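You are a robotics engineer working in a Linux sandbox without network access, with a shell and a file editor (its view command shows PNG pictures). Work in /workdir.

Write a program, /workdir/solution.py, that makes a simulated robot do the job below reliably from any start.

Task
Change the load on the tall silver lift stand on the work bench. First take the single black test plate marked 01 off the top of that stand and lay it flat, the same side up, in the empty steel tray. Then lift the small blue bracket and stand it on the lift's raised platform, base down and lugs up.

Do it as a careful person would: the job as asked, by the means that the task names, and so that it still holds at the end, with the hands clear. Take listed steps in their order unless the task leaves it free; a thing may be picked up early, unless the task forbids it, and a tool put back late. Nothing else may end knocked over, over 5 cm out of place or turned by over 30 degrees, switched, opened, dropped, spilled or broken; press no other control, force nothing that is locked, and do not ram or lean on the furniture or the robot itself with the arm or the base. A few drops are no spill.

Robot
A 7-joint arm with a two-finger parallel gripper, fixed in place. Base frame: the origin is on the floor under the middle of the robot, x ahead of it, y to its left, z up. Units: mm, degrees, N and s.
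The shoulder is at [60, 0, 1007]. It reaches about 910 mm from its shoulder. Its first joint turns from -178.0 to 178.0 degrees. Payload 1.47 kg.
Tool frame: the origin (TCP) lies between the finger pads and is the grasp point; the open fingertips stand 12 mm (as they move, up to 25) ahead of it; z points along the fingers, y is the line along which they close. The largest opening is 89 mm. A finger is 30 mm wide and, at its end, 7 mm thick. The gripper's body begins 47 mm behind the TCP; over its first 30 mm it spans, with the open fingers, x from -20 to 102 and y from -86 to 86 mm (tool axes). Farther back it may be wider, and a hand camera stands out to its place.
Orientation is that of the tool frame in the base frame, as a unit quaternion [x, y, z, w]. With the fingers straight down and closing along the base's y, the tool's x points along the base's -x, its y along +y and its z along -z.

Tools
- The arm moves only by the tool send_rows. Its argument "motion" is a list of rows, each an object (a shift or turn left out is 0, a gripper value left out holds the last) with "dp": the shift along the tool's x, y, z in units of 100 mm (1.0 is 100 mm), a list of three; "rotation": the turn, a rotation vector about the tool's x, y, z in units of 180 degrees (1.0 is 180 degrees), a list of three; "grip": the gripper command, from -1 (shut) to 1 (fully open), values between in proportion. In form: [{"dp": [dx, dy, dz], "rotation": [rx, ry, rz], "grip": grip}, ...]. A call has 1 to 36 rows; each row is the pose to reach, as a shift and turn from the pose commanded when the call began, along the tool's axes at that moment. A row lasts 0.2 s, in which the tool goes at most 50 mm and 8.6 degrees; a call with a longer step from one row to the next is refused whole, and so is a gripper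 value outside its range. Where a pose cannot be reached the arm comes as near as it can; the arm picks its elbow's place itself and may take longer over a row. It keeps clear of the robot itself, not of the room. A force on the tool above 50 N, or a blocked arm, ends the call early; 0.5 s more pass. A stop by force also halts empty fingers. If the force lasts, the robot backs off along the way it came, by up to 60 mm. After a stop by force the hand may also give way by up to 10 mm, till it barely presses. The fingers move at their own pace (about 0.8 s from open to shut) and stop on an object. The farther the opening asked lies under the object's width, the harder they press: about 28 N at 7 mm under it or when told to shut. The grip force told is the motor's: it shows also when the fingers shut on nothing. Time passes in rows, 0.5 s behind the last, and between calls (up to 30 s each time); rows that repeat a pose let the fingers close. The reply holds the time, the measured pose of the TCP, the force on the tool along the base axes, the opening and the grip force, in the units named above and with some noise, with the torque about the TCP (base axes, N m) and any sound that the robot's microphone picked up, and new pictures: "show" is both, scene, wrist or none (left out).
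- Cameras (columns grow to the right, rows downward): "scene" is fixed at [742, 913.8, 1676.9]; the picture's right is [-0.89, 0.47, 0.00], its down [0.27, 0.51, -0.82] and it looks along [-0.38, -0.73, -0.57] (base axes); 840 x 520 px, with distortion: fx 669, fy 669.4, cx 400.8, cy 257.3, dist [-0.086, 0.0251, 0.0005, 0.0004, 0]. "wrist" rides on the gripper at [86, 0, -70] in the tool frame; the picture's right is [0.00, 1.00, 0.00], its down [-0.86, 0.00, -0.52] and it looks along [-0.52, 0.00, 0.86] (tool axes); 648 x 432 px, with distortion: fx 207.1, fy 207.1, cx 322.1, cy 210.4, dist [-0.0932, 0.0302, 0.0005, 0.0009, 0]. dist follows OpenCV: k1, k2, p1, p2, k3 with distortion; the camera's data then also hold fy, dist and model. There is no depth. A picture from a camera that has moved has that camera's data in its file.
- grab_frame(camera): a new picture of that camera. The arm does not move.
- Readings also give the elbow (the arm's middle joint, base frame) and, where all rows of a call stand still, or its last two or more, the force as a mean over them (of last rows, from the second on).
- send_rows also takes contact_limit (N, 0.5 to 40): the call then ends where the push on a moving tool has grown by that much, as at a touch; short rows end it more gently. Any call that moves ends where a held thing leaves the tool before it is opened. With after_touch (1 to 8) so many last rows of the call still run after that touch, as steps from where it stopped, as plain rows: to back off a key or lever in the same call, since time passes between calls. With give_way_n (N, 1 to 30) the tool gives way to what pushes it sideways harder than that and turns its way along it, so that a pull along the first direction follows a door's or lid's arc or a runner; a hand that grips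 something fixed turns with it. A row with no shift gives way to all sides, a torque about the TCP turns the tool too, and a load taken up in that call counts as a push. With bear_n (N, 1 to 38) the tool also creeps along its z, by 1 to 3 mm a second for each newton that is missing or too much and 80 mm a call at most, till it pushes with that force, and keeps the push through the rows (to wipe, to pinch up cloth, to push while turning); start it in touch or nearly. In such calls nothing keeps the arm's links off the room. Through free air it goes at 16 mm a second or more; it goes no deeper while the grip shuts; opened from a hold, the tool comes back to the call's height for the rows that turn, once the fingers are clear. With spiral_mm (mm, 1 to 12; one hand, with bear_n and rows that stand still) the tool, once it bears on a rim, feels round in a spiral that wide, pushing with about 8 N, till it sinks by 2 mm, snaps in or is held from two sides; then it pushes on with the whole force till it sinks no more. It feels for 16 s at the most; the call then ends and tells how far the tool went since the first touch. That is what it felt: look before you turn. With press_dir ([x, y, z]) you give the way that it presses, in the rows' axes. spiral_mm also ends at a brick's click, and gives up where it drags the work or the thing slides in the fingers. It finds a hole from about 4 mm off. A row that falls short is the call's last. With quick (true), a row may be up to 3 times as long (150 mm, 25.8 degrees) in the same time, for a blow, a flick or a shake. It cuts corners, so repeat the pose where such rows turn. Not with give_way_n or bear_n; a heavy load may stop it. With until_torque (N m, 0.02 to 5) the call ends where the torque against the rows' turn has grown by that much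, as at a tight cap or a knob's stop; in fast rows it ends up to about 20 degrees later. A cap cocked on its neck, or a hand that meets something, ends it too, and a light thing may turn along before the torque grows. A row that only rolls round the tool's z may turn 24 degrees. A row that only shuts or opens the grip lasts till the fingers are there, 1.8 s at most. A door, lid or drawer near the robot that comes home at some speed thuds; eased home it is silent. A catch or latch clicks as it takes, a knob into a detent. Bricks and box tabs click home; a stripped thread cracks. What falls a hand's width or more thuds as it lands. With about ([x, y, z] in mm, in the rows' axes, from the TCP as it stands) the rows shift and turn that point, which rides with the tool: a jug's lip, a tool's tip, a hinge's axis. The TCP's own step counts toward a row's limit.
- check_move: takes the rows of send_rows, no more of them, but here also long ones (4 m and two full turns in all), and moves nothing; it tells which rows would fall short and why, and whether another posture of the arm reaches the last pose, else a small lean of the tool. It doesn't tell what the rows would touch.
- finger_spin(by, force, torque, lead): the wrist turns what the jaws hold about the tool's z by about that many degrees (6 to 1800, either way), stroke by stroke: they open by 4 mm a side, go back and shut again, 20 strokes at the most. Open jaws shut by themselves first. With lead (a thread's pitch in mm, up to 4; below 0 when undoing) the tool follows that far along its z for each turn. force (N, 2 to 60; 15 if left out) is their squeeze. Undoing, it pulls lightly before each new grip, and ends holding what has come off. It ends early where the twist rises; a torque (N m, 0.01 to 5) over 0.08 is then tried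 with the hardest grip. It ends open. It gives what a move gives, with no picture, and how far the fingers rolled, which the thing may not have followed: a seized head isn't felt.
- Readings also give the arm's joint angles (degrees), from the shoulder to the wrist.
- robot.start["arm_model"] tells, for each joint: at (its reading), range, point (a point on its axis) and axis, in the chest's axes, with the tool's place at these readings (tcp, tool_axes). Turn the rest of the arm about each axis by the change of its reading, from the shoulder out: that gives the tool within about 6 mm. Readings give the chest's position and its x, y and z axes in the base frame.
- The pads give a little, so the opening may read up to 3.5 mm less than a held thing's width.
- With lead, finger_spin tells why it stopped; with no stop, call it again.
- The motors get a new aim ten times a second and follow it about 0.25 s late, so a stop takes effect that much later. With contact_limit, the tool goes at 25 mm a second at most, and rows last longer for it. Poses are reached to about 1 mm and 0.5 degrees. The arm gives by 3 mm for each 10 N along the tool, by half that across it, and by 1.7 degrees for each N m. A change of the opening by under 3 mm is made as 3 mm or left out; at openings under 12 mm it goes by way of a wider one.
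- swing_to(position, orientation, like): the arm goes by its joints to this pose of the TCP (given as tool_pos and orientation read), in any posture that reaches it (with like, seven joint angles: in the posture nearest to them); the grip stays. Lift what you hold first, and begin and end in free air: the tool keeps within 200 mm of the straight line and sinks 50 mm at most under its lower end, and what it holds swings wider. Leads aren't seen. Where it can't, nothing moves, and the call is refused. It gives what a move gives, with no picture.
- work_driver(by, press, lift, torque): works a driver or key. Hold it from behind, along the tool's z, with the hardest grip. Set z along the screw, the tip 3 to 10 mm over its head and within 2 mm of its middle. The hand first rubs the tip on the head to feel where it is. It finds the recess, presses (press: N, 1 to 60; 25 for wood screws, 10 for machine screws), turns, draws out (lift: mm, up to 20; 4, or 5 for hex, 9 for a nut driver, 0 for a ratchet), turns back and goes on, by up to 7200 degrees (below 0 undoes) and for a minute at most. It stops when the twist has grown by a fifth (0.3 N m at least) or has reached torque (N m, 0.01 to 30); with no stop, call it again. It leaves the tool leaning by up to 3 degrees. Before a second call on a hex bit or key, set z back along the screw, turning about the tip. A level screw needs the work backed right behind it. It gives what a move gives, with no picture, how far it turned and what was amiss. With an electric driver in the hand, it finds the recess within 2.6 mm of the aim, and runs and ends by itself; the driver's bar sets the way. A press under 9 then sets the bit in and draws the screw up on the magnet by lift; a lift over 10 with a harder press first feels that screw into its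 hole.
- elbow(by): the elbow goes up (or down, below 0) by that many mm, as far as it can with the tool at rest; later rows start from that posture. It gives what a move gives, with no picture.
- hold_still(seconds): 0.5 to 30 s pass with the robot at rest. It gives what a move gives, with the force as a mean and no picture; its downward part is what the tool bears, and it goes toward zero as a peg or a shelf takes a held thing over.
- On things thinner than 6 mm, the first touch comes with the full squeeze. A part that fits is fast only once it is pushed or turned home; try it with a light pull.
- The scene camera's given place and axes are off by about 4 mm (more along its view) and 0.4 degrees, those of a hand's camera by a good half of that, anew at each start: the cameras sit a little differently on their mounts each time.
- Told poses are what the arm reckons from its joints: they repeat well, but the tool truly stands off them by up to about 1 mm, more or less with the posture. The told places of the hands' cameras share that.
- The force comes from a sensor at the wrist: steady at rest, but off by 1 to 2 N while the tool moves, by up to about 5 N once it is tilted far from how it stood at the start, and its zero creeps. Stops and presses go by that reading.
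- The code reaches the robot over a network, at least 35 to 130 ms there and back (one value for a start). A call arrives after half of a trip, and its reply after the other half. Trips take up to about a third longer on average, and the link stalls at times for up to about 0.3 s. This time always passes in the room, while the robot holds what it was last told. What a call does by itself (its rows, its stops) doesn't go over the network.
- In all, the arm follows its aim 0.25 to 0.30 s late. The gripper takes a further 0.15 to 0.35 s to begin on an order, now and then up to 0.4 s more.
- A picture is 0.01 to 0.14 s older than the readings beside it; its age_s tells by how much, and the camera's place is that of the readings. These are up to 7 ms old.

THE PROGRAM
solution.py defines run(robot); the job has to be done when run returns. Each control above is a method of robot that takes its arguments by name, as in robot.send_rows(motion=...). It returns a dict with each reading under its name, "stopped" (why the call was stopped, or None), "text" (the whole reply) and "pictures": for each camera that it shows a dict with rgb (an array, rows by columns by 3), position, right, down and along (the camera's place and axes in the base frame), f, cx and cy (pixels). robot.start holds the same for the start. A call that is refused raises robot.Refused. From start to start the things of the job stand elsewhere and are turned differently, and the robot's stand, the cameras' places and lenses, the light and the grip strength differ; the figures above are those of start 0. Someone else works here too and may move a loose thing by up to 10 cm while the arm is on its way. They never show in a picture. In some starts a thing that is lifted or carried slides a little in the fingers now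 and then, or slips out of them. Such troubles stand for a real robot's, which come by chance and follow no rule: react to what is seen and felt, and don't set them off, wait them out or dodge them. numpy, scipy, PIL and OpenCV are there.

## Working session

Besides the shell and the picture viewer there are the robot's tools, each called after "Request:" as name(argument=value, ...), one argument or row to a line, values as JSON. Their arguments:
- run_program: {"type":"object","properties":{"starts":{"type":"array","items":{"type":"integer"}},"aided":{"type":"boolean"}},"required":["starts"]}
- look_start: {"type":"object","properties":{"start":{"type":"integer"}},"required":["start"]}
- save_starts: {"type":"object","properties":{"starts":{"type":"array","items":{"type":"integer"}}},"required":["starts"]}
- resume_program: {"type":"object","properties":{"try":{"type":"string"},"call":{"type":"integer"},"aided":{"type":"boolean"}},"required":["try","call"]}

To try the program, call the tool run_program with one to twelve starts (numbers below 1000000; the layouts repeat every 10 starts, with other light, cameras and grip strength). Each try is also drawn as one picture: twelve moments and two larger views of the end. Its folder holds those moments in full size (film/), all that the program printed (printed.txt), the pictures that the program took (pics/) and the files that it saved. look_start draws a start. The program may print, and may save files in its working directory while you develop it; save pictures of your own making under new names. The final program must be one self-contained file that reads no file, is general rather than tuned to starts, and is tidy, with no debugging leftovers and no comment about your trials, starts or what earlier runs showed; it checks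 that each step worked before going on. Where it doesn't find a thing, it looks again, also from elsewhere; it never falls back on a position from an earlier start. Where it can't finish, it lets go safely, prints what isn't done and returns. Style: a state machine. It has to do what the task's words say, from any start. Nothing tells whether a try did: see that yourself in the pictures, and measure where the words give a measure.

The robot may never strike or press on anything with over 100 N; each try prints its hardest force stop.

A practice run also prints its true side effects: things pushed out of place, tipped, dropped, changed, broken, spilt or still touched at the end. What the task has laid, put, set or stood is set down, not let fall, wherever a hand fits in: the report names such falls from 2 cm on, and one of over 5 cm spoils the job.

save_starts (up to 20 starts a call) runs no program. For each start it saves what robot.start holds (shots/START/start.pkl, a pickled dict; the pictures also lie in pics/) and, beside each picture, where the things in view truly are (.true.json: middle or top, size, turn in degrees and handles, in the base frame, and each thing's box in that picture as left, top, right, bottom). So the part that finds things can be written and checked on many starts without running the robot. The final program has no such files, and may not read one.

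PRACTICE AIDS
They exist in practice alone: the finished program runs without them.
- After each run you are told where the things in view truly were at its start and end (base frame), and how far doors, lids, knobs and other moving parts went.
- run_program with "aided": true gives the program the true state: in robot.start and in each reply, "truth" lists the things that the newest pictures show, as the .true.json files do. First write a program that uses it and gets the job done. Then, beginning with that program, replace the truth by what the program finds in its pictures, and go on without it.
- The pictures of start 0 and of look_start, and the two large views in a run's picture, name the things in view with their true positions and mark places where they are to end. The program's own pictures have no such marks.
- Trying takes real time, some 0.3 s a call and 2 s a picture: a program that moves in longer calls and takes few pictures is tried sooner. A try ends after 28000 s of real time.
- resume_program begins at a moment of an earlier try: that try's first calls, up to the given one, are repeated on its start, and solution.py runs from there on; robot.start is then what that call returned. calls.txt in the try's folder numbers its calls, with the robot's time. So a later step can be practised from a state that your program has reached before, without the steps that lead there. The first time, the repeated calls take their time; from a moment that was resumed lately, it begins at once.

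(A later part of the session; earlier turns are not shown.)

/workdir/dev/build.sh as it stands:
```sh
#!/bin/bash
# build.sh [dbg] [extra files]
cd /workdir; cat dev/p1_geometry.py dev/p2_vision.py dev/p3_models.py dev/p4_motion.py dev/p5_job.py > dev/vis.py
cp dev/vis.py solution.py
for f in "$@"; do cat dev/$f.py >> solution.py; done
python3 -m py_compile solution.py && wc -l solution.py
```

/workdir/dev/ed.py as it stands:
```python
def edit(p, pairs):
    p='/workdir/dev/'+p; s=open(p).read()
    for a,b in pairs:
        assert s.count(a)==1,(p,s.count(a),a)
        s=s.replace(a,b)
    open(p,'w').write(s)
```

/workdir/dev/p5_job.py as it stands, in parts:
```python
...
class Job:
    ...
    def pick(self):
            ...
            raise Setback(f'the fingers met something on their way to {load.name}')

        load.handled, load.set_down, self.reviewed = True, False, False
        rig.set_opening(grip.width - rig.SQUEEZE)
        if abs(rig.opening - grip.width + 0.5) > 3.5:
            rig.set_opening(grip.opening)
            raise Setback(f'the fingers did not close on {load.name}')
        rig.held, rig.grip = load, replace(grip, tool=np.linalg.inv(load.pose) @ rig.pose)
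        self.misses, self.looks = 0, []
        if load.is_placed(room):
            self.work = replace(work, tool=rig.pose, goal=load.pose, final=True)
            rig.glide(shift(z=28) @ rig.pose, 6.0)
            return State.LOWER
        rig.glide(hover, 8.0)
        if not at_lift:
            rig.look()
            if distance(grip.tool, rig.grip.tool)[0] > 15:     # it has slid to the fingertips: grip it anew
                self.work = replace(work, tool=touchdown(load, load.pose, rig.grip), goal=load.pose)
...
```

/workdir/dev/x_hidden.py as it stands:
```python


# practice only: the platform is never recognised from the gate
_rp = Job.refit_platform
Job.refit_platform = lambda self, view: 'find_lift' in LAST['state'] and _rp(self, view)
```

Request:
resume_program(
  try="051_start152",
  call=90,
  aided=true,
)

```text
start 152: the program ran to its end; ended at 234 s after 49 calls; force stops 0; side effects: none; picture: runs/055_start152/film.png
truly, at the start (base frame, mm): black test plate middle [526.0, 443.0, 1216.0], turned -43.0 degrees; parts tray top [327.0, 314.0, 903.0], turned 141.0 degrees; small blue bracket middle [407.0, 91.0, 919.0], turned 141.0 degrees; lift platen top top [526.0, 443.0, 1213.0], turned -45.0 degrees; lift platen middle [526.0, 443.0, 1181.0], slid to 100.0 (shut 0.0, open 100.0)
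truly, at the end (base frame, mm): black test plate middle [326.0, 314.0, 906.0], turned -40.0 degrees; parts tray top [327.0, 314.0, 903.0], turned 141.0 degrees; small blue bracket middle [526.0, 445.0, 1231.0], turned -45.0 degrees; lift platen top top [526.0, 443.0, 1212.0], turned -45.0 degrees; lift platen middle [526.0, 443.0, 1180.0], slid to 98.6 (shut 0.0, open 100.0)
truly, parts that move: lift platen slides from 0 (shut) to 100 (open) mm: 100 at the start, 98.6 to 100 on the way, 98.6 at the end; air vent button slides from 0 (shut) to 3 (open) mm: -0 at the start, -0 to -0 on the way, -0 at the end; air start button slides from 0 (shut) to 3 (open) mm: -0 at the start, -0 to -0 on the way, -0 at the end; lift lever turns from -25 (shut) to 25 (open) degrees: 25 at the start, 25 to 25 on the way, 25 at the end
```

```bash
cd /workdir && cat dev/x_hidden.py >> solution.py; grep -vE '^\s*$|^    (send_|swing|hold_|check:)|genexpr|measure_hold|^   tray|^    view [0-9]+ $' runs/055_start152/printed.txt | cut -c1-190
```

```text
>> search
      fit refit_tray yellow support 1.00 seen 1.00 moved [1.6 0.1]
>> inspect
      match_bracket 0.84 [374.   58.8 914. ] yaw -43.4 slope 90.0
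<< inspect cpu 1.2 the blue bracket [374.   58.8 914. ] yaw -43.4 slope 90.0 TRUE [361.0, 45.0, 914.0] 137.0 tilt 90 [900.0, 928.0]
>> pick
   PLAN pick az -133 tilt 0 width 32 at [ 0.  14.5 26. ] cost 5.27 J [ -5. -35.   8. 126.   5.  89. 136.]
      fit refit_load warmth support 0.94 seen 0.88 moved [0.4 0.1]
<< refit_load cpu 0.1 the blue bracket [374.4  58.8 914. ] yaw -43.2 slope 90.0 TRUE [361.0, 45.0, 914.0] 137.0 tilt 90 [900.0, 928.0]
    view 006 held [374.9  59.6 978.4] yaw -43.2 slope 88.6 change [[1.7, -0.0, -0.5], [-0.0, -1.0, -0.0]] TRUE [361.0, 45.0, 979.0] 137.0 tilt 90 [965.0, 994.0]
<< pick cpu 1.5 the blue bracket [374.4  58.8 914. ] yaw -43.2 slope 90.0 TRUE [361.0, 45.0, 979.0] 137.0 tilt 90 [965.0, 994.0]
>> carry
   PLAN place final True [ 516.4  433.2 1240.4] az 45 tilt 89 cost 0.66 J [ 16. -26.  11. 139. -42. -30.  43.]
    view 007 held [ 436.   353.3 1250.5] yaw 135.3 slope 1.0 change [[5.0, 0.0, 1.1], [0.0, -0.8, 0.0]] TRUE [436.0, 354.0, 1271.0] -45.0 tilt 2 [1252.0, 1291.0]
      fit refit_platform colour support 1.00 seen 0.43 moved [4.7 0.3]
<< carry cpu 0.4 the blue bracket [374.4  58.8 914. ] yaw -43.2 slope 90.0 TRUE [528.0, 444.0, 1265.0] -45.0 tilt 4 [1245.0, 1286.0]
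>> lower
<< lower cpu 0.0 the blue bracket [ 526.9  443.4 1212.5] yaw 135.1 slope 0.0 TRUE [526.0, 445.0, 1231.0] -45.0 tilt 0 [1212.0, 1250.0]
>> check
      fit check warmth support 0.98 seen 1.00 moved [3.  0.1]
<< check cpu 0.2 the blue bracket [ 525.5  444.8 1210.2] yaw 135.0 slope 0.0 TRUE [526.0, 445.0, 1231.0] -45.0 tilt 0 [1212.0, 1250.0]
>> review
      fit refit_tray yellow support 1.00 seen 1.00 moved [0.3 0. ]
      fit review colour support 1.00 seen 1.00 moved [1.  0.8]
      fit review warmth support 0.99 seen 1.00 moved [3.4 0.2]
<< review cpu 0.5 the blue bracket [ 525.5  444.8 1210.2] yaw 135.0 slope 0.0 TRUE [526.0, 445.0, 1231.0] -45.0 tilt 0 [1212.0, 1250.0]
 END {'SURVEY': 1, 'SEARCH': 1, 'INSPECT': 1, 'PICK': 1, 'CARRY': 1, 'LOWER': 1, 'CHECK': 1, 'REVIEW': 1} todo []                                                                             
```

Request:
resume_program(
  try="051_start152",
  call=90,
  aided=true,
)

```text
start 152: the program ran to its end; ended at 572 s after 264 calls; force stops 0; side effects: none; picture: runs/056_start152/film.png
truly, at the start (base frame, mm): black test plate middle [526.0, 443.0, 1216.0], turned -43.0 degrees; parts tray top [327.0, 314.0, 903.0], turned 141.0 degrees; small blue bracket middle [407.0, 91.0, 919.0], turned 141.0 degrees; lift platen top top [526.0, 443.0, 1213.0], turned -45.0 degrees; lift platen middle [526.0, 443.0, 1181.0], slid to 100.0 (shut 0.0, open 100.0)
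truly, at the end (base frame, mm): black test plate middle [326.0, 314.0, 906.0], turned -40.0 degrees; parts tray top [327.0, 314.0, 903.0], turned 141.0 degrees; small blue bracket middle [531.0, 447.0, 1232.0], turned -44.0 degrees; lift platen top top [526.0, 443.0, 1213.0], turned -45.0 degrees; lift platen middle [526.0, 443.0, 1181.0], slid to 99.8 (shut 0.0, open 100.0)
truly, parts that move: lift platen slides from 0 (shut) to 100 (open) mm: 100 at the start, 99.8 to 100 on the way, 99.8 at the end; air vent button slides from 0 (shut) to 3 (open) mm: -0 at the start, -0 to -0 on the way, -0 at the end; air start button slides from 0 (shut) to 3 (open) mm: -0 at the start, -0 to -0 on the way, -0 at the end
```

```bash
cd /workdir && grep -vE '^\s*$|^    (send_|swing|hold_|check:)|genexpr|measure_hold|^   tray|^    view [0-9]+ $' runs/056_start152/printed.txt | cut -c1-190
```

```text
>> search
      fit refit_tray yellow support 1.00 seen 1.00 moved [1.8 0.1]
>> inspect
      match_bracket 0.83 [374.1  58.8 914. ] yaw -43.3 slope 90.0
<< inspect cpu 1.6 the blue bracket [374.1  58.8 914. ] yaw -43.3 slope 90.0 TRUE [361.0, 45.0, 914.0] 137.0 tilt 90 [900.0, 928.0]
>> pick
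   PLAN pick az -133 tilt 0 width 32 at [ 0.  14.5 26. ] cost 5.27 J [ -5. -35.   8. 126.   5.  89. 136.]
      fit refit_load warmth support 0.97 seen 0.86 moved [0.7 0.4]
<< refit_load cpu 0.1 the blue bracket [374.7  59.1 914. ] yaw -42.9 slope 90.0 TRUE [361.0, 45.0, 914.0] 137.0 tilt 90 [900.0, 928.0]
    view 006 held [374.3  59.1 977.3] yaw -43.4 slope 88.9 change [[1.4, 0.0, -0.7], [-0.0, -1.1, -0.0]] TRUE [360.0, 44.0, 978.0] 136.0 tilt 90 [964.0, 993.0]
<< pick cpu 1.8 the blue bracket [374.7  59.1 914. ] yaw -42.9 slope 90.0 TRUE [360.0, 44.0, 978.0] 136.0 tilt 90 [964.0, 993.0]
>> carry
   PLAN place final True [ 515.7  432.7 1239.6] az 45 tilt 89 cost 0.65 J [ 16. -26.  11. 139. -42. -30.  43.]
<< carry cpu 0.2 the blue bracket [374.7  59.1 914. ] yaw -42.9 slope 90.0 TRUE [456.0, 112.0, 914.0] 154.0 tilt 90 [900.0, 928.0]
CARRY: the blue bracket left the fingers
>> inspect
      match_bracket 0.91 [464.  128.6 914. ] yaw -25.1 slope 90.0
<< inspect cpu 2.0 the blue bracket [464.  128.6 914. ] yaw -25.1 slope 90.0 TRUE [456.0, 112.0, 914.0] 154.0 tilt 90 [900.0, 928.0]
>> pick
   PLAN pick az -115 tilt -35 width 32 at [ 0.  16.  37.2] cost 5.83 J [ -5. -29.   2. 131.  36.  68. 101.]
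      fit refit_load warmth support 0.99 seen 1.00 moved [0.7 0.1]
<< refit_load cpu 0.1 the blue bracket [464.7 128.4 914. ] yaw -25.2 slope 90.0 TRUE [456.0, 112.0, 914.0] 154.0 tilt 90 [900.0, 928.0]
    view 010 held [467.4 132.1 979. ] yaw -25.7 slope 87.1 change [[3.4, 0.0, -2.6], [0.0, -2.6, -0.0]] TRUE [457.0, 113.0, 981.0] 154.0 tilt 89 [966.0, 996.0]
<< pick cpu 2.1 the blue bracket [464.7 128.4 914. ] yaw -25.2 slope 90.0 TRUE [457.0, 113.0, 981.0] 154.0 tilt 89 [966.0, 996.0]
>> carry
   PLAN place final True [ 516.4  432.4 1254.7] az 45 tilt 52 cost 0.51 J [ 49. -25.  -5. 112.  -2.  41.  -0.]
<< carry cpu 0.2 the blue bracket [464.7 128.4 914. ] yaw -25.2 slope 90.0 TRUE [467.0, 210.0, 918.0] 173.0 tilt 135 [879.0, 956.0]
CARRY: the blue bracket left the fingers
>> inspect
      match_bracket 0.63 [453.3 211.3 930.6] yaw 174.0 slope 134.5
<< inspect cpu 1.9 the blue bracket [453.3 211.3 930.6] yaw 174.0 slope 134.5 TRUE [467.0, 210.0, 918.0] 173.0 tilt 135 [879.0, 956.0]
>> inspect
      fit refit_tray yellow support 0.88 seen 0.78 moved [1.9 0.1]
      match_bracket 0.79 [453.7 211.2 930.6] yaw 174.6 slope 134.5
<< inspect cpu 1.9 the blue bracket [453.7 211.2 930.6] yaw 174.6 slope 134.5 TRUE [467.0, 210.0, 918.0] 173.0 tilt 135 [879.0, 956.0]
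>> pick
   PLAN pick az -5 tilt -15 width 28 at [-12.8   0.   15.6] cost 3.34 J [ 23.   9.   0.  83.   7. 101.  29.]
      fit refit_load warmth support 0.76 seen 1.00 moved [0.9 1.4]
<< refit_load cpu 0.1 the blue bracket [454.5 211.6 930.6] yaw 173.2 slope 134.5 TRUE [467.0, 210.0, 918.0] 173.0 tilt 135 [879.0, 956.0]
    view 016 held [452.2 211.3 995.3] yaw 173.6 slope 134.6 change [[1.6, -0.0, -0.9], [0.0, 0.2, 0.0]] TRUE [467.0, 210.0, 983.0] 173.0 tilt 135 [945.0, 1021.0]
<< pick cpu 2.1 the blue bracket [454.5 211.6 930.6] yaw 173.2 slope 134.5 TRUE [467.0, 210.0, 983.0] 173.0 tilt 135 [945.0, 1021.0]
>> carry
   PLAN place final False [492.2  79.9 949.4] az -80 tilt 70 cost 1.44 J [ 38.   8.   2. 106. -58. 108. 124.]
    view 017 held [490.6  84.3 956.1] yaw -80.0 slope 50.0 change [[1.1, -0.0, 1.1], [-0.0, -0.0, -0.0]] TRUE [494.0, 69.0, 971.0] -80.0 tilt 51 [932.0, 1010.0]
<< carry cpu 0.5 the blue bracket [454.5 211.6 930.6] yaw 173.2 slope 134.5 TRUE [495.0, 67.0, 972.0] -80.0 tilt 51 [933.0, 1011.0]
>> lower
<< lower cpu 0.0 the blue bracket [491.1  82.8 926.8] yaw -79.8 slope 50.0 TRUE [492.0, 78.0, 919.0] -78.0 tilt 0 [900.0, 938.0]
>> inspect
      match_bracket 0.91 [491.9  77.9 900. ] yaw 101.5 slope 0.0
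<< inspect cpu 1.1 the blue bracket [491.9  77.9 900. ] yaw 101.5 slope 0.0 TRUE [492.0, 78.0, 919.0] -78.0 tilt 0 [900.0, 938.0]
>> pick
   PLAN pick az -78 tilt 35 width 28 at [ 6.2 -0.  31.8] cost 1.77 J [ 27.  -4.   2. 104. -33.  91. 110.]
      fit refit_load warmth support 1.00 seen 1.00 moved [0.9 0.3]
<< refit_load cpu 0.1 the blue bracket [492.3  78.7 900. ] yaw 101.8 slope 0.0 TRUE [492.0, 78.0, 919.0] -78.0 tilt 0 [900.0, 938.0]
<< pick cpu 2.2 the blue bracket [492.3  78.7 900. ] yaw 101.8 slope 0.0 TRUE [477.0, 77.0, 919.0] -75.0 tilt 0 [900.0, 938.0]
PICK: the blue bracket left the fingers
>> inspect
      match_bracket 0.91 [476.9  77.4 900. ] yaw 104.6 slope 0.0
<< inspect cpu 1.1 the blue bracket [476.9  77.4 900. ] yaw 104.6 slope 0.0 TRUE [477.0, 77.0, 919.0] -75.0 tilt 0 [900.0, 938.0]
>> pick
   PLAN pick az -75 tilt 35 width 28 at [ 6.2 -0.  31.8] cost 1.74 J [ 28.  -8.   2. 108. -33.  90. 109.]
      fit refit_load warmth support 0.99 seen 1.00 moved [1.  0.2]
<< refit_load cpu 0.1 the blue bracket [477.5  78.1 900. ] yaw 104.8 slope 0.0 TRUE [477.0, 77.0, 919.0] -75.0 tilt 0 [900.0, 938.0]
<< pick cpu 2.2 the blue bracket [477.5  78.1 900. ] yaw 104.8 slope 0.0 TRUE [479.0, 75.0, 919.0] -73.0 tilt 0 [900.0, 938.0]
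PICK: the blue bracket left the fingers
>> inspect
      match_bracket 0.91 [478.4  75.  900. ] yaw 107.3 slope 0.0
<< inspect cpu 1.1 the blue bracket [478.4  75.  900. ] yaw 107.3 slope 0.0 TRUE [479.0, 75.0, 919.0] -73.0 tilt 0 [900.0, 938.0]
>> pick
   PLAN pick az -73 tilt 35 width 28 at [ 6.2 -0.  31.8] cost 1.70 J [ 27.  -9.   2. 110. -34.  88. 106.]
      fit refit_load warmth support 0.99 seen 1.00 moved [0.8 0.2]
<< refit_load cpu 0.1 the blue bracket [478.8  75.6 900. ] yaw 107.5 slope 0.0 TRUE [479.0, 75.0, 919.0] -73.0 tilt 0 [900.0, 938.0]
    view 027 held [478.  76. 963.] yaw 107.4 slope 0.5 change [[0.6, 0.0, -0.2], [-0.0, 0.0, -0.0]] TRUE [479.0, 75.0, 983.0] -73.0 tilt 0 [963.0, 1002.0]
<< pick cpu 2.3 the blue bracket [478.8  75.6 900. ] yaw 107.5 slope 0.0 TRUE [479.0, 75.0, 983.0] -73.0 tilt 0 [963.0, 1002.0]
>> carry
   PLAN place final True [ 522.8  439.6 1246.4] az 45 tilt 35 cost 0.69 J [ 49. -12.  -5.  91.  -0.  66.  -2.]
<< carry cpu 0.2 the blue bracket [478.8  75.6 900. ] yaw 107.5 slope 0.0 TRUE [470.0, 139.0, 914.0] -94.0 tilt 90 [900.0, 928.0]
CARRY: the blue bracket left the fingers
>> inspect
      match_bracket 0.89 [488.7 138.1 914. ] yaw -94.5 slope 90.0
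<< inspect cpu 1.1 the blue bracket [488.7 138.1 914. ] yaw -94.5 slope 90.0 TRUE [470.0, 139.0, 914.0] -94.0 tilt 90 [900.0, 928.0]
>> pick
   PLAN pick az 175 tilt -35 width 32 at [ 0.  16.  37.2] cost 6.14 J [  39.  -35.   -9.  138.  -32.   51. -131.]
      fit refit_load warmth support 0.98 seen 1.00 moved [0.8 0.5]
<< refit_load cpu 0.1 the blue bracket [489.4 138.  914. ] yaw -94.0 slope 90.0 TRUE [470.0, 139.0, 914.0] -94.0 tilt 90 [900.0, 928.0]
    view 031 held [489.8 138.1 980. ] yaw -94.0 slope 87.0 change [[3.5, 0.0, 1.2], [0.0, -3.2, 0.0]] TRUE [469.0, 140.0, 981.0] -94.0 tilt 80 [963.0, 998.0]
<< pick cpu 1.2 the blue bracket [489.4 138.  914. ] yaw -94.0 slope 90.0 TRUE [469.0, 140.0, 981.0] -94.0 tilt 80 [963.0, 998.0]
>> carry
   PLAN place final True [ 517.8  434.3 1252.3] az 45 tilt 52 cost 0.48 J [ 43. -25.  -0. 112.   3.  40.  -4.]
<< carry cpu 0.2 the blue bracket [489.4 138.  914. ] yaw -94.0 slope 90.0 TRUE [473.0, 148.0, 914.0] -92.0 tilt 90 [900.0, 928.0]
CARRY: the blue bracket left the fingers
>> inspect
      match_bracket 0.90 [490.9 147.8 914. ] yaw -91.6 slope 90.0
<< inspect cpu 1.2 the blue bracket [490.9 147.8 914. ] yaw -91.6 slope 90.0 TRUE [473.0, 148.0, 914.0] -92.0 tilt 90 [900.0, 928.0]
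>> pick
   PLAN pick az 178 tilt -35 width 32 at [ 0.  16.  37.2] cost 6.13 J [  40.  -35.  -10.  138.  -31.   50. -133.]
      fit refit_load warmth support 0.97 seen 1.00 moved [1.2 0.3]
<< refit_load cpu 0.1 the blue bracket [491.9 148.3 914. ] yaw -91.9 slope 90.0 TRUE [473.0, 148.0, 914.0] -92.0 tilt 90 [900.0, 928.0]
    view 035 held [495.  149.3 977.6] yaw -91.7 slope 85.8 change [[2.9, 0.0, -0.9], [-0.0, -3.8, -0.0]] TRUE [474.0, 149.0, 980.0] -92.0 tilt 89 [965.0, 994.0]
<< pick cpu 1.3 the blue bracket [491.9 148.3 914. ] yaw -91.9 slope 90.0 TRUE [474.0, 149.0, 980.0] -92.0 tilt 89 [965.0, 994.0]
>> carry
   PLAN place final True [ 516.1  433.3 1253.7] az 45 tilt 51 cost 0.50 J [ 43. -24.  -0. 111.   3.  42.  -4.]
    view 036 held [ 433.6  352.  1252.1] yaw 135.2 slope 0.8 change [[5.0, -0.0, 1.1], [-0.0, -0.5, 0.0]] TRUE [433.0, 352.0, 1273.0] 135.0 tilt 3 [1252.0, 1294.0]
<< carry cpu 0.3 the blue bracket [491.9 148.3 914. ] yaw -91.9 slope 90.0 TRUE [433.0, 352.0, 1273.0] 135.0 tilt 3 [1252.0, 1294.0]
>> find_lift
    view 037 held [ 355.   428.1 1252.3] yaw 135.1 slope 1.2 change [[-0.3, -0.0, -0.0], [-0.0, 2.0, 0.0]] TRUE [355.0, 430.0, 1273.0] 135.0 tilt 3 [1252.0, 1294.0]
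      fit refit_platform colour support 0.98 seen 1.00 moved [2.1 0.2]
<< find_lift cpu 0.1 the blue bracket [491.9 148.3 914. ] yaw -91.9 slope 90.0 TRUE [355.0, 430.0, 1273.0] 135.0 tilt 3 [1252.0, 1294.0]
>> carry
   PLAN place final True [ 520.6  435.9 1255.7] az 45 tilt 53 cost 0.19 J [ 53. -24.  -8. 112.  -3.  40.   0.]
<< carry cpu 0.1 the blue bracket [491.9 148.3 914. ] yaw -91.9 slope 90.0 TRUE [555.0, 331.0, 968.0] 99.0 tilt 157 [938.0, 998.0]
CARRY: the blue bracket left the fingers
>> inspect
      fit refit_tray yellow support 0.80 seen 0.51 moved [1.1 0.1]
<< inspect cpu 0.6 the blue bracket [491.9 148.3 914. ] yaw -91.9 slope 90.0 TRUE [802.0, 354.0, 919.0] -32.0 tilt 0 [900.0, 938.0]
INSPECT: the blue bracket is not there
>> inspect
<< inspect cpu 0.0 the blue bracket [491.9 148.3 914. ] yaw -91.9 slope 90.0 TRUE [802.0, 354.0, 919.0] -32.0 tilt 0 [900.0, 938.0]
>> search
      fit refit_tray yellow support 1.00 seen 1.00 moved [2.7 0.2]
<< search cpu 0.4 the blue bracket [491.9 148.3 914. ] yaw -91.9 slope 90.0 TRUE [802.0, 354.0, 919.0] -32.0 tilt 0 [900.0, 938.0]
>> inspect
      match_bracket 0.92 [801.4 353.7 900. ] yaw 147.8 slope 0.0
<< inspect cpu 1.1 the blue bracket [801.4 353.7 900. ] yaw 147.8 slope 0.0 TRUE [802.0, 354.0, 919.0] -32.0 tilt 0 [900.0, 938.0]
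>> pick
   PLAN pick az 58 tilt 70 width 32 at [ 0.  18.4 32.7] cost 5.73 J [ 10.  39.  15.  68.  68.  32. -88.]
      fit refit_load warmth support 0.83 seen 0.92 moved [1.1 0.4]
<< refit_load cpu 0.1 the blue bracket [801.3 352.5 900. ] yaw 147.4 slope 0.0 TRUE [802.0, 354.0, 919.0] -32.0 tilt 0 [900.0, 938.0]
    view 045 held [802.2 352.2 963.7] yaw 147.4 slope 0.5 change [[1.9, 0.0, -1.8], [0.0, -0.4, 0.0]] TRUE [802.0, 353.0, 985.0] -32.0 tilt 0 [966.0, 1004.0]
<< pick cpu 1.0 the blue bracket [801.3 352.5 900. ] yaw 147.4 slope 0.0 TRUE [802.0, 353.0, 985.0] -32.0 tilt 0 [966.0, 1004.0]
>> carry
   PLAN place final True [ 515.1  430.  1246.4] az 45 tilt 70 cost 0.49 J [ 45. -31.  -2. 131.   7.  11.  -8.]
    view 046 held [ 439.1  352.1 1252.5] yaw 135.0 slope 1.5 change [[2.3, 0.0, 2.2], [0.0, 1.9, 0.0]] TRUE [441.0, 356.0, 1268.0] -45.0 tilt 9 [1247.0, 1289.0]
<< carry cpu 0.5 the blue bracket [801.3 352.5 900. ] yaw 147.4 slope 0.0 TRUE [530.0, 447.0, 1259.0] -44.0 tilt 8 [1238.0, 1280.0]
>> lower
<< lower cpu 0.0 the blue bracket [ 528.7  443.5 1211.5] yaw 135.3 slope 0.0 TRUE [531.0, 447.0, 1232.0] -44.0 tilt 0 [1213.0, 1251.0]
>> check
      fit check warmth support 0.97 seen 1.00 moved [3.5 0.4]
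<< check cpu 0.1 the blue bracket [ 531.1  445.8 1212.3] yaw 135.7 slope 0.0 TRUE [531.0, 447.0, 1232.0] -44.0 tilt 0 [1213.0, 1251.0]
>> review
      fit refit_tray yellow support 1.00 seen 1.00 moved [0.4 0.2]
      fit review colour support 1.00 seen 1.00 moved [0.5 0.8]
      fit review warmth support 0.96 seen 1.00 moved [2.5 0.2]
<< review cpu 0.2 the blue bracket [ 531.1  445.8 1212.3] yaw 135.7 slope 0.0 TRUE [531.0, 447.0, 1232.0] -44.0 tilt 0 [1213.0, 1251.0]
 END {'SURVEY': 1, 'SEARCH': 2, 'INSPECT': 12, 'PICK': 9, 'CARRY': 8, 'FIND_LIFT': 1, 'LOWER': 2, 'CHECK': 1, 'REVIEW': 1} todo []                                                            
```

```bash
cd /workdir/dev && cat > _e.py <<'EOF'
from ed import edit
edit('p5_job.py', [('''        self.misses, self.looks = 0, []
''', '''        self.misses, self.looks, self.seat_stayed = 0, [], False
''')])
EOF
python3 _e.py; rm _e.py; ./build.sh; grep -n "refit_platform\|refit_tray" sim.py; cat simrun.sh
```

```text
1690 solution.py
#!/bin/bash
cd /workdir; m=$(( ($1+$2)/2 ))
python3 dev/sim.py $1 $m > /tmp/s1.txt 2>&1 & python3 dev/sim.py $m $2 > /tmp/s2.txt 2>&1; wait
cat /tmp/s1.txt /tmp/s2.txt | grep -c '^fine'; cat /tmp/s1.txt /tmp/s2.txt | grep -v '^fine' | tr -d "'" | sed 's/\.0//g' | cut -c1-220
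```

```bash
cd /workdir && timeout 570 dev/simrun.sh 0 60
```

```text
0
Traceback (most recent call last):
  File "/workdir/dev/sim.py", line 119, in <module>
    L,name,pose,info=case(seed); res=scenario(L,name,pose)
                                     ~~~~~~~~^^^^^^^^^^^^^
  File "/workdir/dev/sim.py", line 92, in scenario
    s0=state; state=getattr(job,state.name.lower())()
                    ~~~~~~~~~~~~~~~~~~~~~~~~~~~~~~~^^
  File "/workdir/dev/vis.py", line 1488, in inspect
    views = self.close_views(spot)
  File "/workdir/dev/vis.py", line 1409, in close_views
    self.looks.append(views[-1].origin)
                      ^^^^^^^^^^^^^^^^
AttributeError: NoneType object has no attribute origin
Traceback (most recent call last):
  File "/workdir/dev/sim.py", line 119, in <module>
    L,name,pose,info=case(seed); res=scenario(L,name,pose)
                                     ~~~~~~~~^^^^^^^^^^^^^
  File "/workdir/dev/sim.py", line 92, in scenario
    s0=state; state=getattr(job,state.name.lower())()
                    ~~~~~~~~~~~~~~~~~~~~~~~~~~~~~~~^^
  File "/workdir/dev/vis.py", line 1488, in inspect
    views = self.close_views(spot)
  File "/workdir/dev/vis.py", line 1409, in close_views
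    self.looks.append(views[-1].origin)
                      ^^^^^^^^^^^^^^^^
AttributeError: NoneType object has no attribute origin
```

```bash
cd /workdir && sed -n 55,115p dev/sim.py
```

```text
            s.J=J[0]; s.watch()
        return s.rep()
    def check_move(s,motion):
        steps=[s.T()]+s.poses(motion)
        return s.rep(text='every row is in reach' if s.arm.follow(steps,s.J) is not None else 'no')
    def swing_to(s,position,orientation,like):
        s.t+=1.6; s.swings+=1
        for J in np.linspace(s.J,np.array(like),8): s.J=J; s.watch()
        return s.rep()
    def grab_frame(s,camera): return s.rep()
SH={'plate':V.PLATE_SHAPE,'bracket':V.BRACKET_SHAPE}
def which(shape): return 'plate' if shape is V.PLATE_SHAPE else 'bracket' if shape is V.BRACKET_SHAPE else 'tray' if shape is V.TRAY_SHAPE else 'lift'
V.fit_outline=lambda shape,pose,*a,**k: V.Fit(pose if which(shape)=='lift' or V.close(pose,W[which(shape)],2,400) else W[which(shape)],1,1)
V.Rig.look=lambda s:None; V.shows_mark=lambda *a:True
V.Plate.recognise=lambda s,*a:W['plate']; V.Bracket.recognise=lambda s,*a:W['bracket']
def scenario(L,name=None,pose=None,verbose=False):
    st=pickle.load(open(f'/workdir/shots/{L}/start.pkl','rb')); f=Fake(st); job=f.job=V.Job(f); room=job.room
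    vs=[load_view(p,V) for p in sorted(glob.glob(f'/workdir/runs/{RUNS[L]}/v_*.pkl'))[:8]]
    for d,v in vs: room.note(v)
    d=vs[2][0]; W.update(plate=true_pose(d,V,'plate'),tray=true_pose(d,V,'tray'),bracket=true_pose(d,V,'bracket'))
    job.plate.pose=W['plate']; room.set_lift(W['plate']@V.shift(z=-2.5)); room.tray=W['tray']; W['lift']=room.lift
    state=V.State.PICK; job.bracket.leads=[W['bracket'][:3,3]]
    if name:
        if name=='bracket': room.bare|=room.footprint(V.BRACKET_SHAPE,W['bracket'],25); job.to_do=[job.bracket]; W['plate']=job.plate.pose=W['tray']@V.shift(z=5.5); job.plate.handled=True
        else: job.to_do=[job.plate]
        room.update(V.PLATE_SHAPE,W['plate'])
        pose=pose(room)
        if pose is None: return None
        W[name]=pose; job.load.handled=True; job.load.leads=[pose[:3,3]]; state=V.State.INSPECT; job.reviewed=True
        job.review=lambda:V.State.DONE
    f.J=job.rig.postures((V.shift(*room.shoulder[:2]+V.polar(380,room.facing),1330)@V.leaning(room.facing,35))[None,None])[1][0]; job.rig.reading=f.rep()
    job.TRIES=dict(job.TRIES); job.TRIES.update({V.State.PICK:6,V.State.CARRY:8,V.State.INSPECT:14,V.State.SEARCH:0})
    log=[]; t0=time.process_time()
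    while state is not V.State.DONE:
        job.tries[state]+=1; f.state=state.name
        if job.tries[state]>job.TRIES.get(state,1e9): log.append('GAVE UP'); break
        try:
            s0=state; state=getattr(job,state.name.lower())()
            if verbose: print(s0.name,np.round(f.T()[:3,3]),np.round(f.J),'swings',f.swings)
        except V.Setback as e:
            log.append(f'{state.name}: {e}'); state=job.after_setback(state,e)
            if verbose: print(log[-1],np.round(f.T()[:3,3]),np.round(f.J))
    return dict(ok=not job.to_do,picks=job.tries[V.State.PICK],t=round(f.t),cpu=round(time.process_time()-t0,1),swings=f.swings,off=f.off,worst=f.worst,log=sorted(set(log)))
def case(seed):
    r=np.random.default_rng(seed); L=int(r.choice(list(RUNS))); name=['plate','bracket'][seed%2]; info={}
    def pose(room):
        for _ in range(200):
            kind=r.choice(['lift','tray','any'],p=[.4,.15,.45])
            p=(room.lift@np.r_[r.uniform(-200,60),r.uniform(-180,180),0,1] if kind=='lift' else room.tray@np.r_[r.uniform(-70,70),r.uniform(-35,35),0,1] if kind=='tray'
               else np.r_[room.shoulder[:2]+V.polar(r.uniform(230,620),room.facing+r.uniform(-55,45)),0,1])[:3]*(1,1,0)+(0,0,900)
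            lie=[np.eye(4),V.turn('x',180)][r.integers(2)] if name=='plate' else V.BRACKET_LIES[r.integers(3)][0]
            P=V.shift(*p[:2])@V.resting(SH[name],V.turn('z',r.uniform(0,360))@lie,room.level_at(p))
            pts=V.apply(P,np.vstack(SH[name]+[V.filled(SH[name][0],6)]))
            if room.clearance(pts,0)>-0.5 and room.over_bench(P):
                q=np.linalg.inv(room.lift)@P
                info.update(kind=str(kind),rel=np.round(q[:2,3]).tolist(),yaw=round(V.heading(q[:3,0])),slope=round(V.slope(P)),r=round(np.linalg.norm((P[:3,3]-room.shoulder)[:2]))); return P
    return L,name,pose,info
if __name__=='__main__':
    if sys.argv[1]=='plain':
        for L in RUNS: print(L,scenario(L),flush=True)
    elif sys.argv[1]=='one':
```

```bash
cd /workdir && sed -i 's/^V.Rig.look=lambda s:None;/import types; V.Rig.look=lambda s:types.SimpleNamespace(origin=(s.pose@s.camera)[:3,3]);/' dev/sim.py && timeout 570 dev/simrun.sh 0 60
```

```text
53
BAD 3 8 bracket tray [-318, 235] 174 134 466 True 3 121 7 0 0 (1, hand, PICK, [213, 446, 940]) []
BAD 11 1 bracket lift [-69, 56] -128 134 572 True 3 129 8.4 3 0 (0.9, hand, LOWER, [492, 84, 925]) []
BAD 14 1 plate lift [-17, 130] -176 180 624 True 2 89 5.2 5 0 (0.5, hand, LOWER, [214, 302, 919]) [CARRY: there is no clear way there]
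BAD 17 7 bracket lift [-58, -49] -150 134 587 False 1 10 1.6 2 0 (39.6, hand, INSPECT, [508, 314, 998]) [GAVE UP, PICK: there is no way to grip the blue bracket]
BAD 19 6 bracket any [-110, -1] 103 134 534 True 3 128 8.4 3 0 (0.9, hand, LOWER, [488, 95, 925]) []
BAD 20 9 plate lift [10, 113] 72 180 650 False 1 12 2.6 3 0 (30.5, hand, INSPECT, [427, 424, 970]) [GAVE UP, PICK: there is no way to grip the test plate]
BAD 56 4 plate lift [55, 81] 149 180 747 False 1 23 2.8 11 0 (18.1, arm, INSPECT, [510, 404, 1003]) [GAVE UP, PICK: there is no way to grip the test plate]
```

```bash
cd /workdir && dev/build.sh && awk 'length>120' solution.py | wc -l; grep -nE "truth|pickle|dbg|FORCED|open\(" solution.py; python3 -m pyflakes solution.py 2>&1 | head; cp solution.py dev/final_v5.py; diff dev/final_v4.py solution.py
```

```text
1690 solution.py
0
python3.13: No module named pyflakes
478,480c478,480
<         guesses = [shift(*spot[:2]) @ resting(BRACKET_SHAPE, turn('z', yaw) @ orientation, z)
<                    for yaw in range(0, period, 20)]
<         lying = max((fit_outline(BRACKET_SHAPE, centred_on_blue(views, guess, z + 17), views, 'warmth', SLIDING).pose
---
>         lies = [resting(BRACKET_SHAPE, turn('z', yaw) @ orientation, z) for yaw in range(0, period, 20)]
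>         guesses = [centred_on_blue(views, shift(*spot[:2]) @ lie, z + 17) for lie in lies]
>         lying = max((fit_outline(BRACKET_SHAPE, guess, views, 'warmth', SLIDING).pose
1303a1304
>     FIND_LIFT = auto()     # the lift's platform is not to be seen past the held bracket
1313c1314
<              State.CARRY: 50, State.FIND_TRAY: 10, State.REVIEW: 4}
---
>              State.CARRY: 50, State.FIND_TRAY: 10, State.FIND_LIFT: 10, State.REVIEW: 4}
1324,1325c1325,1326
<         self.vain_looks = []       # places of the camera from which the load was last sought in vain
<         self.tray_stayed = False   # a second search found the tray in the same place
---
>         self.looks = []            # places of the camera from which the load was sought since it was last held
>         self.seat_stayed = False   # a second search found the tray, or the platform, in the same place
1360c1361
<         if state not in (State.PICK, State.SLIDE, State.CARRY, State.LOWER, State.CHECK):
---
>         if state not in (State.PICK, State.SLIDE, State.CARRY, State.FIND_LIFT, State.LOWER, State.CHECK):
1391c1392
<         """Two views of a spot from near by, from different directions; other ones after a vain look."""
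---
>         """Two views of a spot from near by, from different directions; other ones each time."""
1398c1399
<             tried = sum(np.linalg.norm(camera[:3, 3] - place) < 60 for place in self.vain_looks)
---
>             tried = sum(np.linalg.norm(camera[:3, 3] - place) < 60 for place in self.looks)
1407a1409
>             self.looks.append(views[-1].origin)
1426a1429
>         """Measures the lift's platform again; False if the view does not show it in its raised place."""
1429a1433,1434
>             if fit.good(0.85, 0.3) and close(pose, self.room.lift, 6, 3):
>                 return True        # it is partly hidden, but what shows of it is in place
1431,1433c1436,1438
<         if pose is None:
<             raise Setback("the lift's platform is not to be seen in its raised place")
<         self.room.set_lift(pose)
---
>         if pose is not None:
>             self.room.set_lift(pose)
>         return pose is not None
1488d1492
<             self.vain_looks += [view.origin for view in views]
1490c1494
<         load.pose, self.vain_looks = pose, []
---
>         load.pose = pose
1531c1535
<         self.misses = 0
---
>         self.misses, self.looks, self.seat_stayed = 0, [], False
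1576,1582c1580,1583
<             if at_lift:
<                 self.refit_platform(view)
<             elif self.tray_stayed:
<                 self.refit_tray([view], support=0.6)
<             elif not self.refit_tray([view]):
<                 return State.FIND_TRAY
<             goal, self.tray_stayed = load.seat(room) @ in_seat, False
---
>             seen = self.refit_platform(view) if at_lift else self.refit_tray([view], 0.6 if self.seat_stayed else 0.78)
>             if not (seen or self.seat_stayed):
>                 return State.FIND_LIFT if at_lift else State.FIND_TRAY
>             goal, self.seat_stayed = load.seat(room) @ in_seat, False
1600c1601
<         self.tray_stayed = distance(before, self.room.tray)[0] < 12
---
>         self.seat_stayed = distance(before, self.room.tray)[0] < 12
1601a1603,1614
> 
>     def find_lift(self):
>         """Steps aside or back, so that the camera looks past the load onto the platform."""
>         rig, gate, before = self.rig, self.rig.pose, self.room.lift
>         for way in ((0, 110, 0), (0, -110, 0), (-80, 0, 0)):
>             pose = shift(*before[:3, :3] @ way) @ gate
>             if rig.straight_path([pose]) is not None:
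>                 rig.glide(pose)
>                 if self.refit_platform(rig.look()):
>                     self.seat_stayed = distance(before, self.room.lift)[0] < 12
>                     return State.CARRY
>         raise Setback("the lift's platform is not to be seen in its raised place")
```

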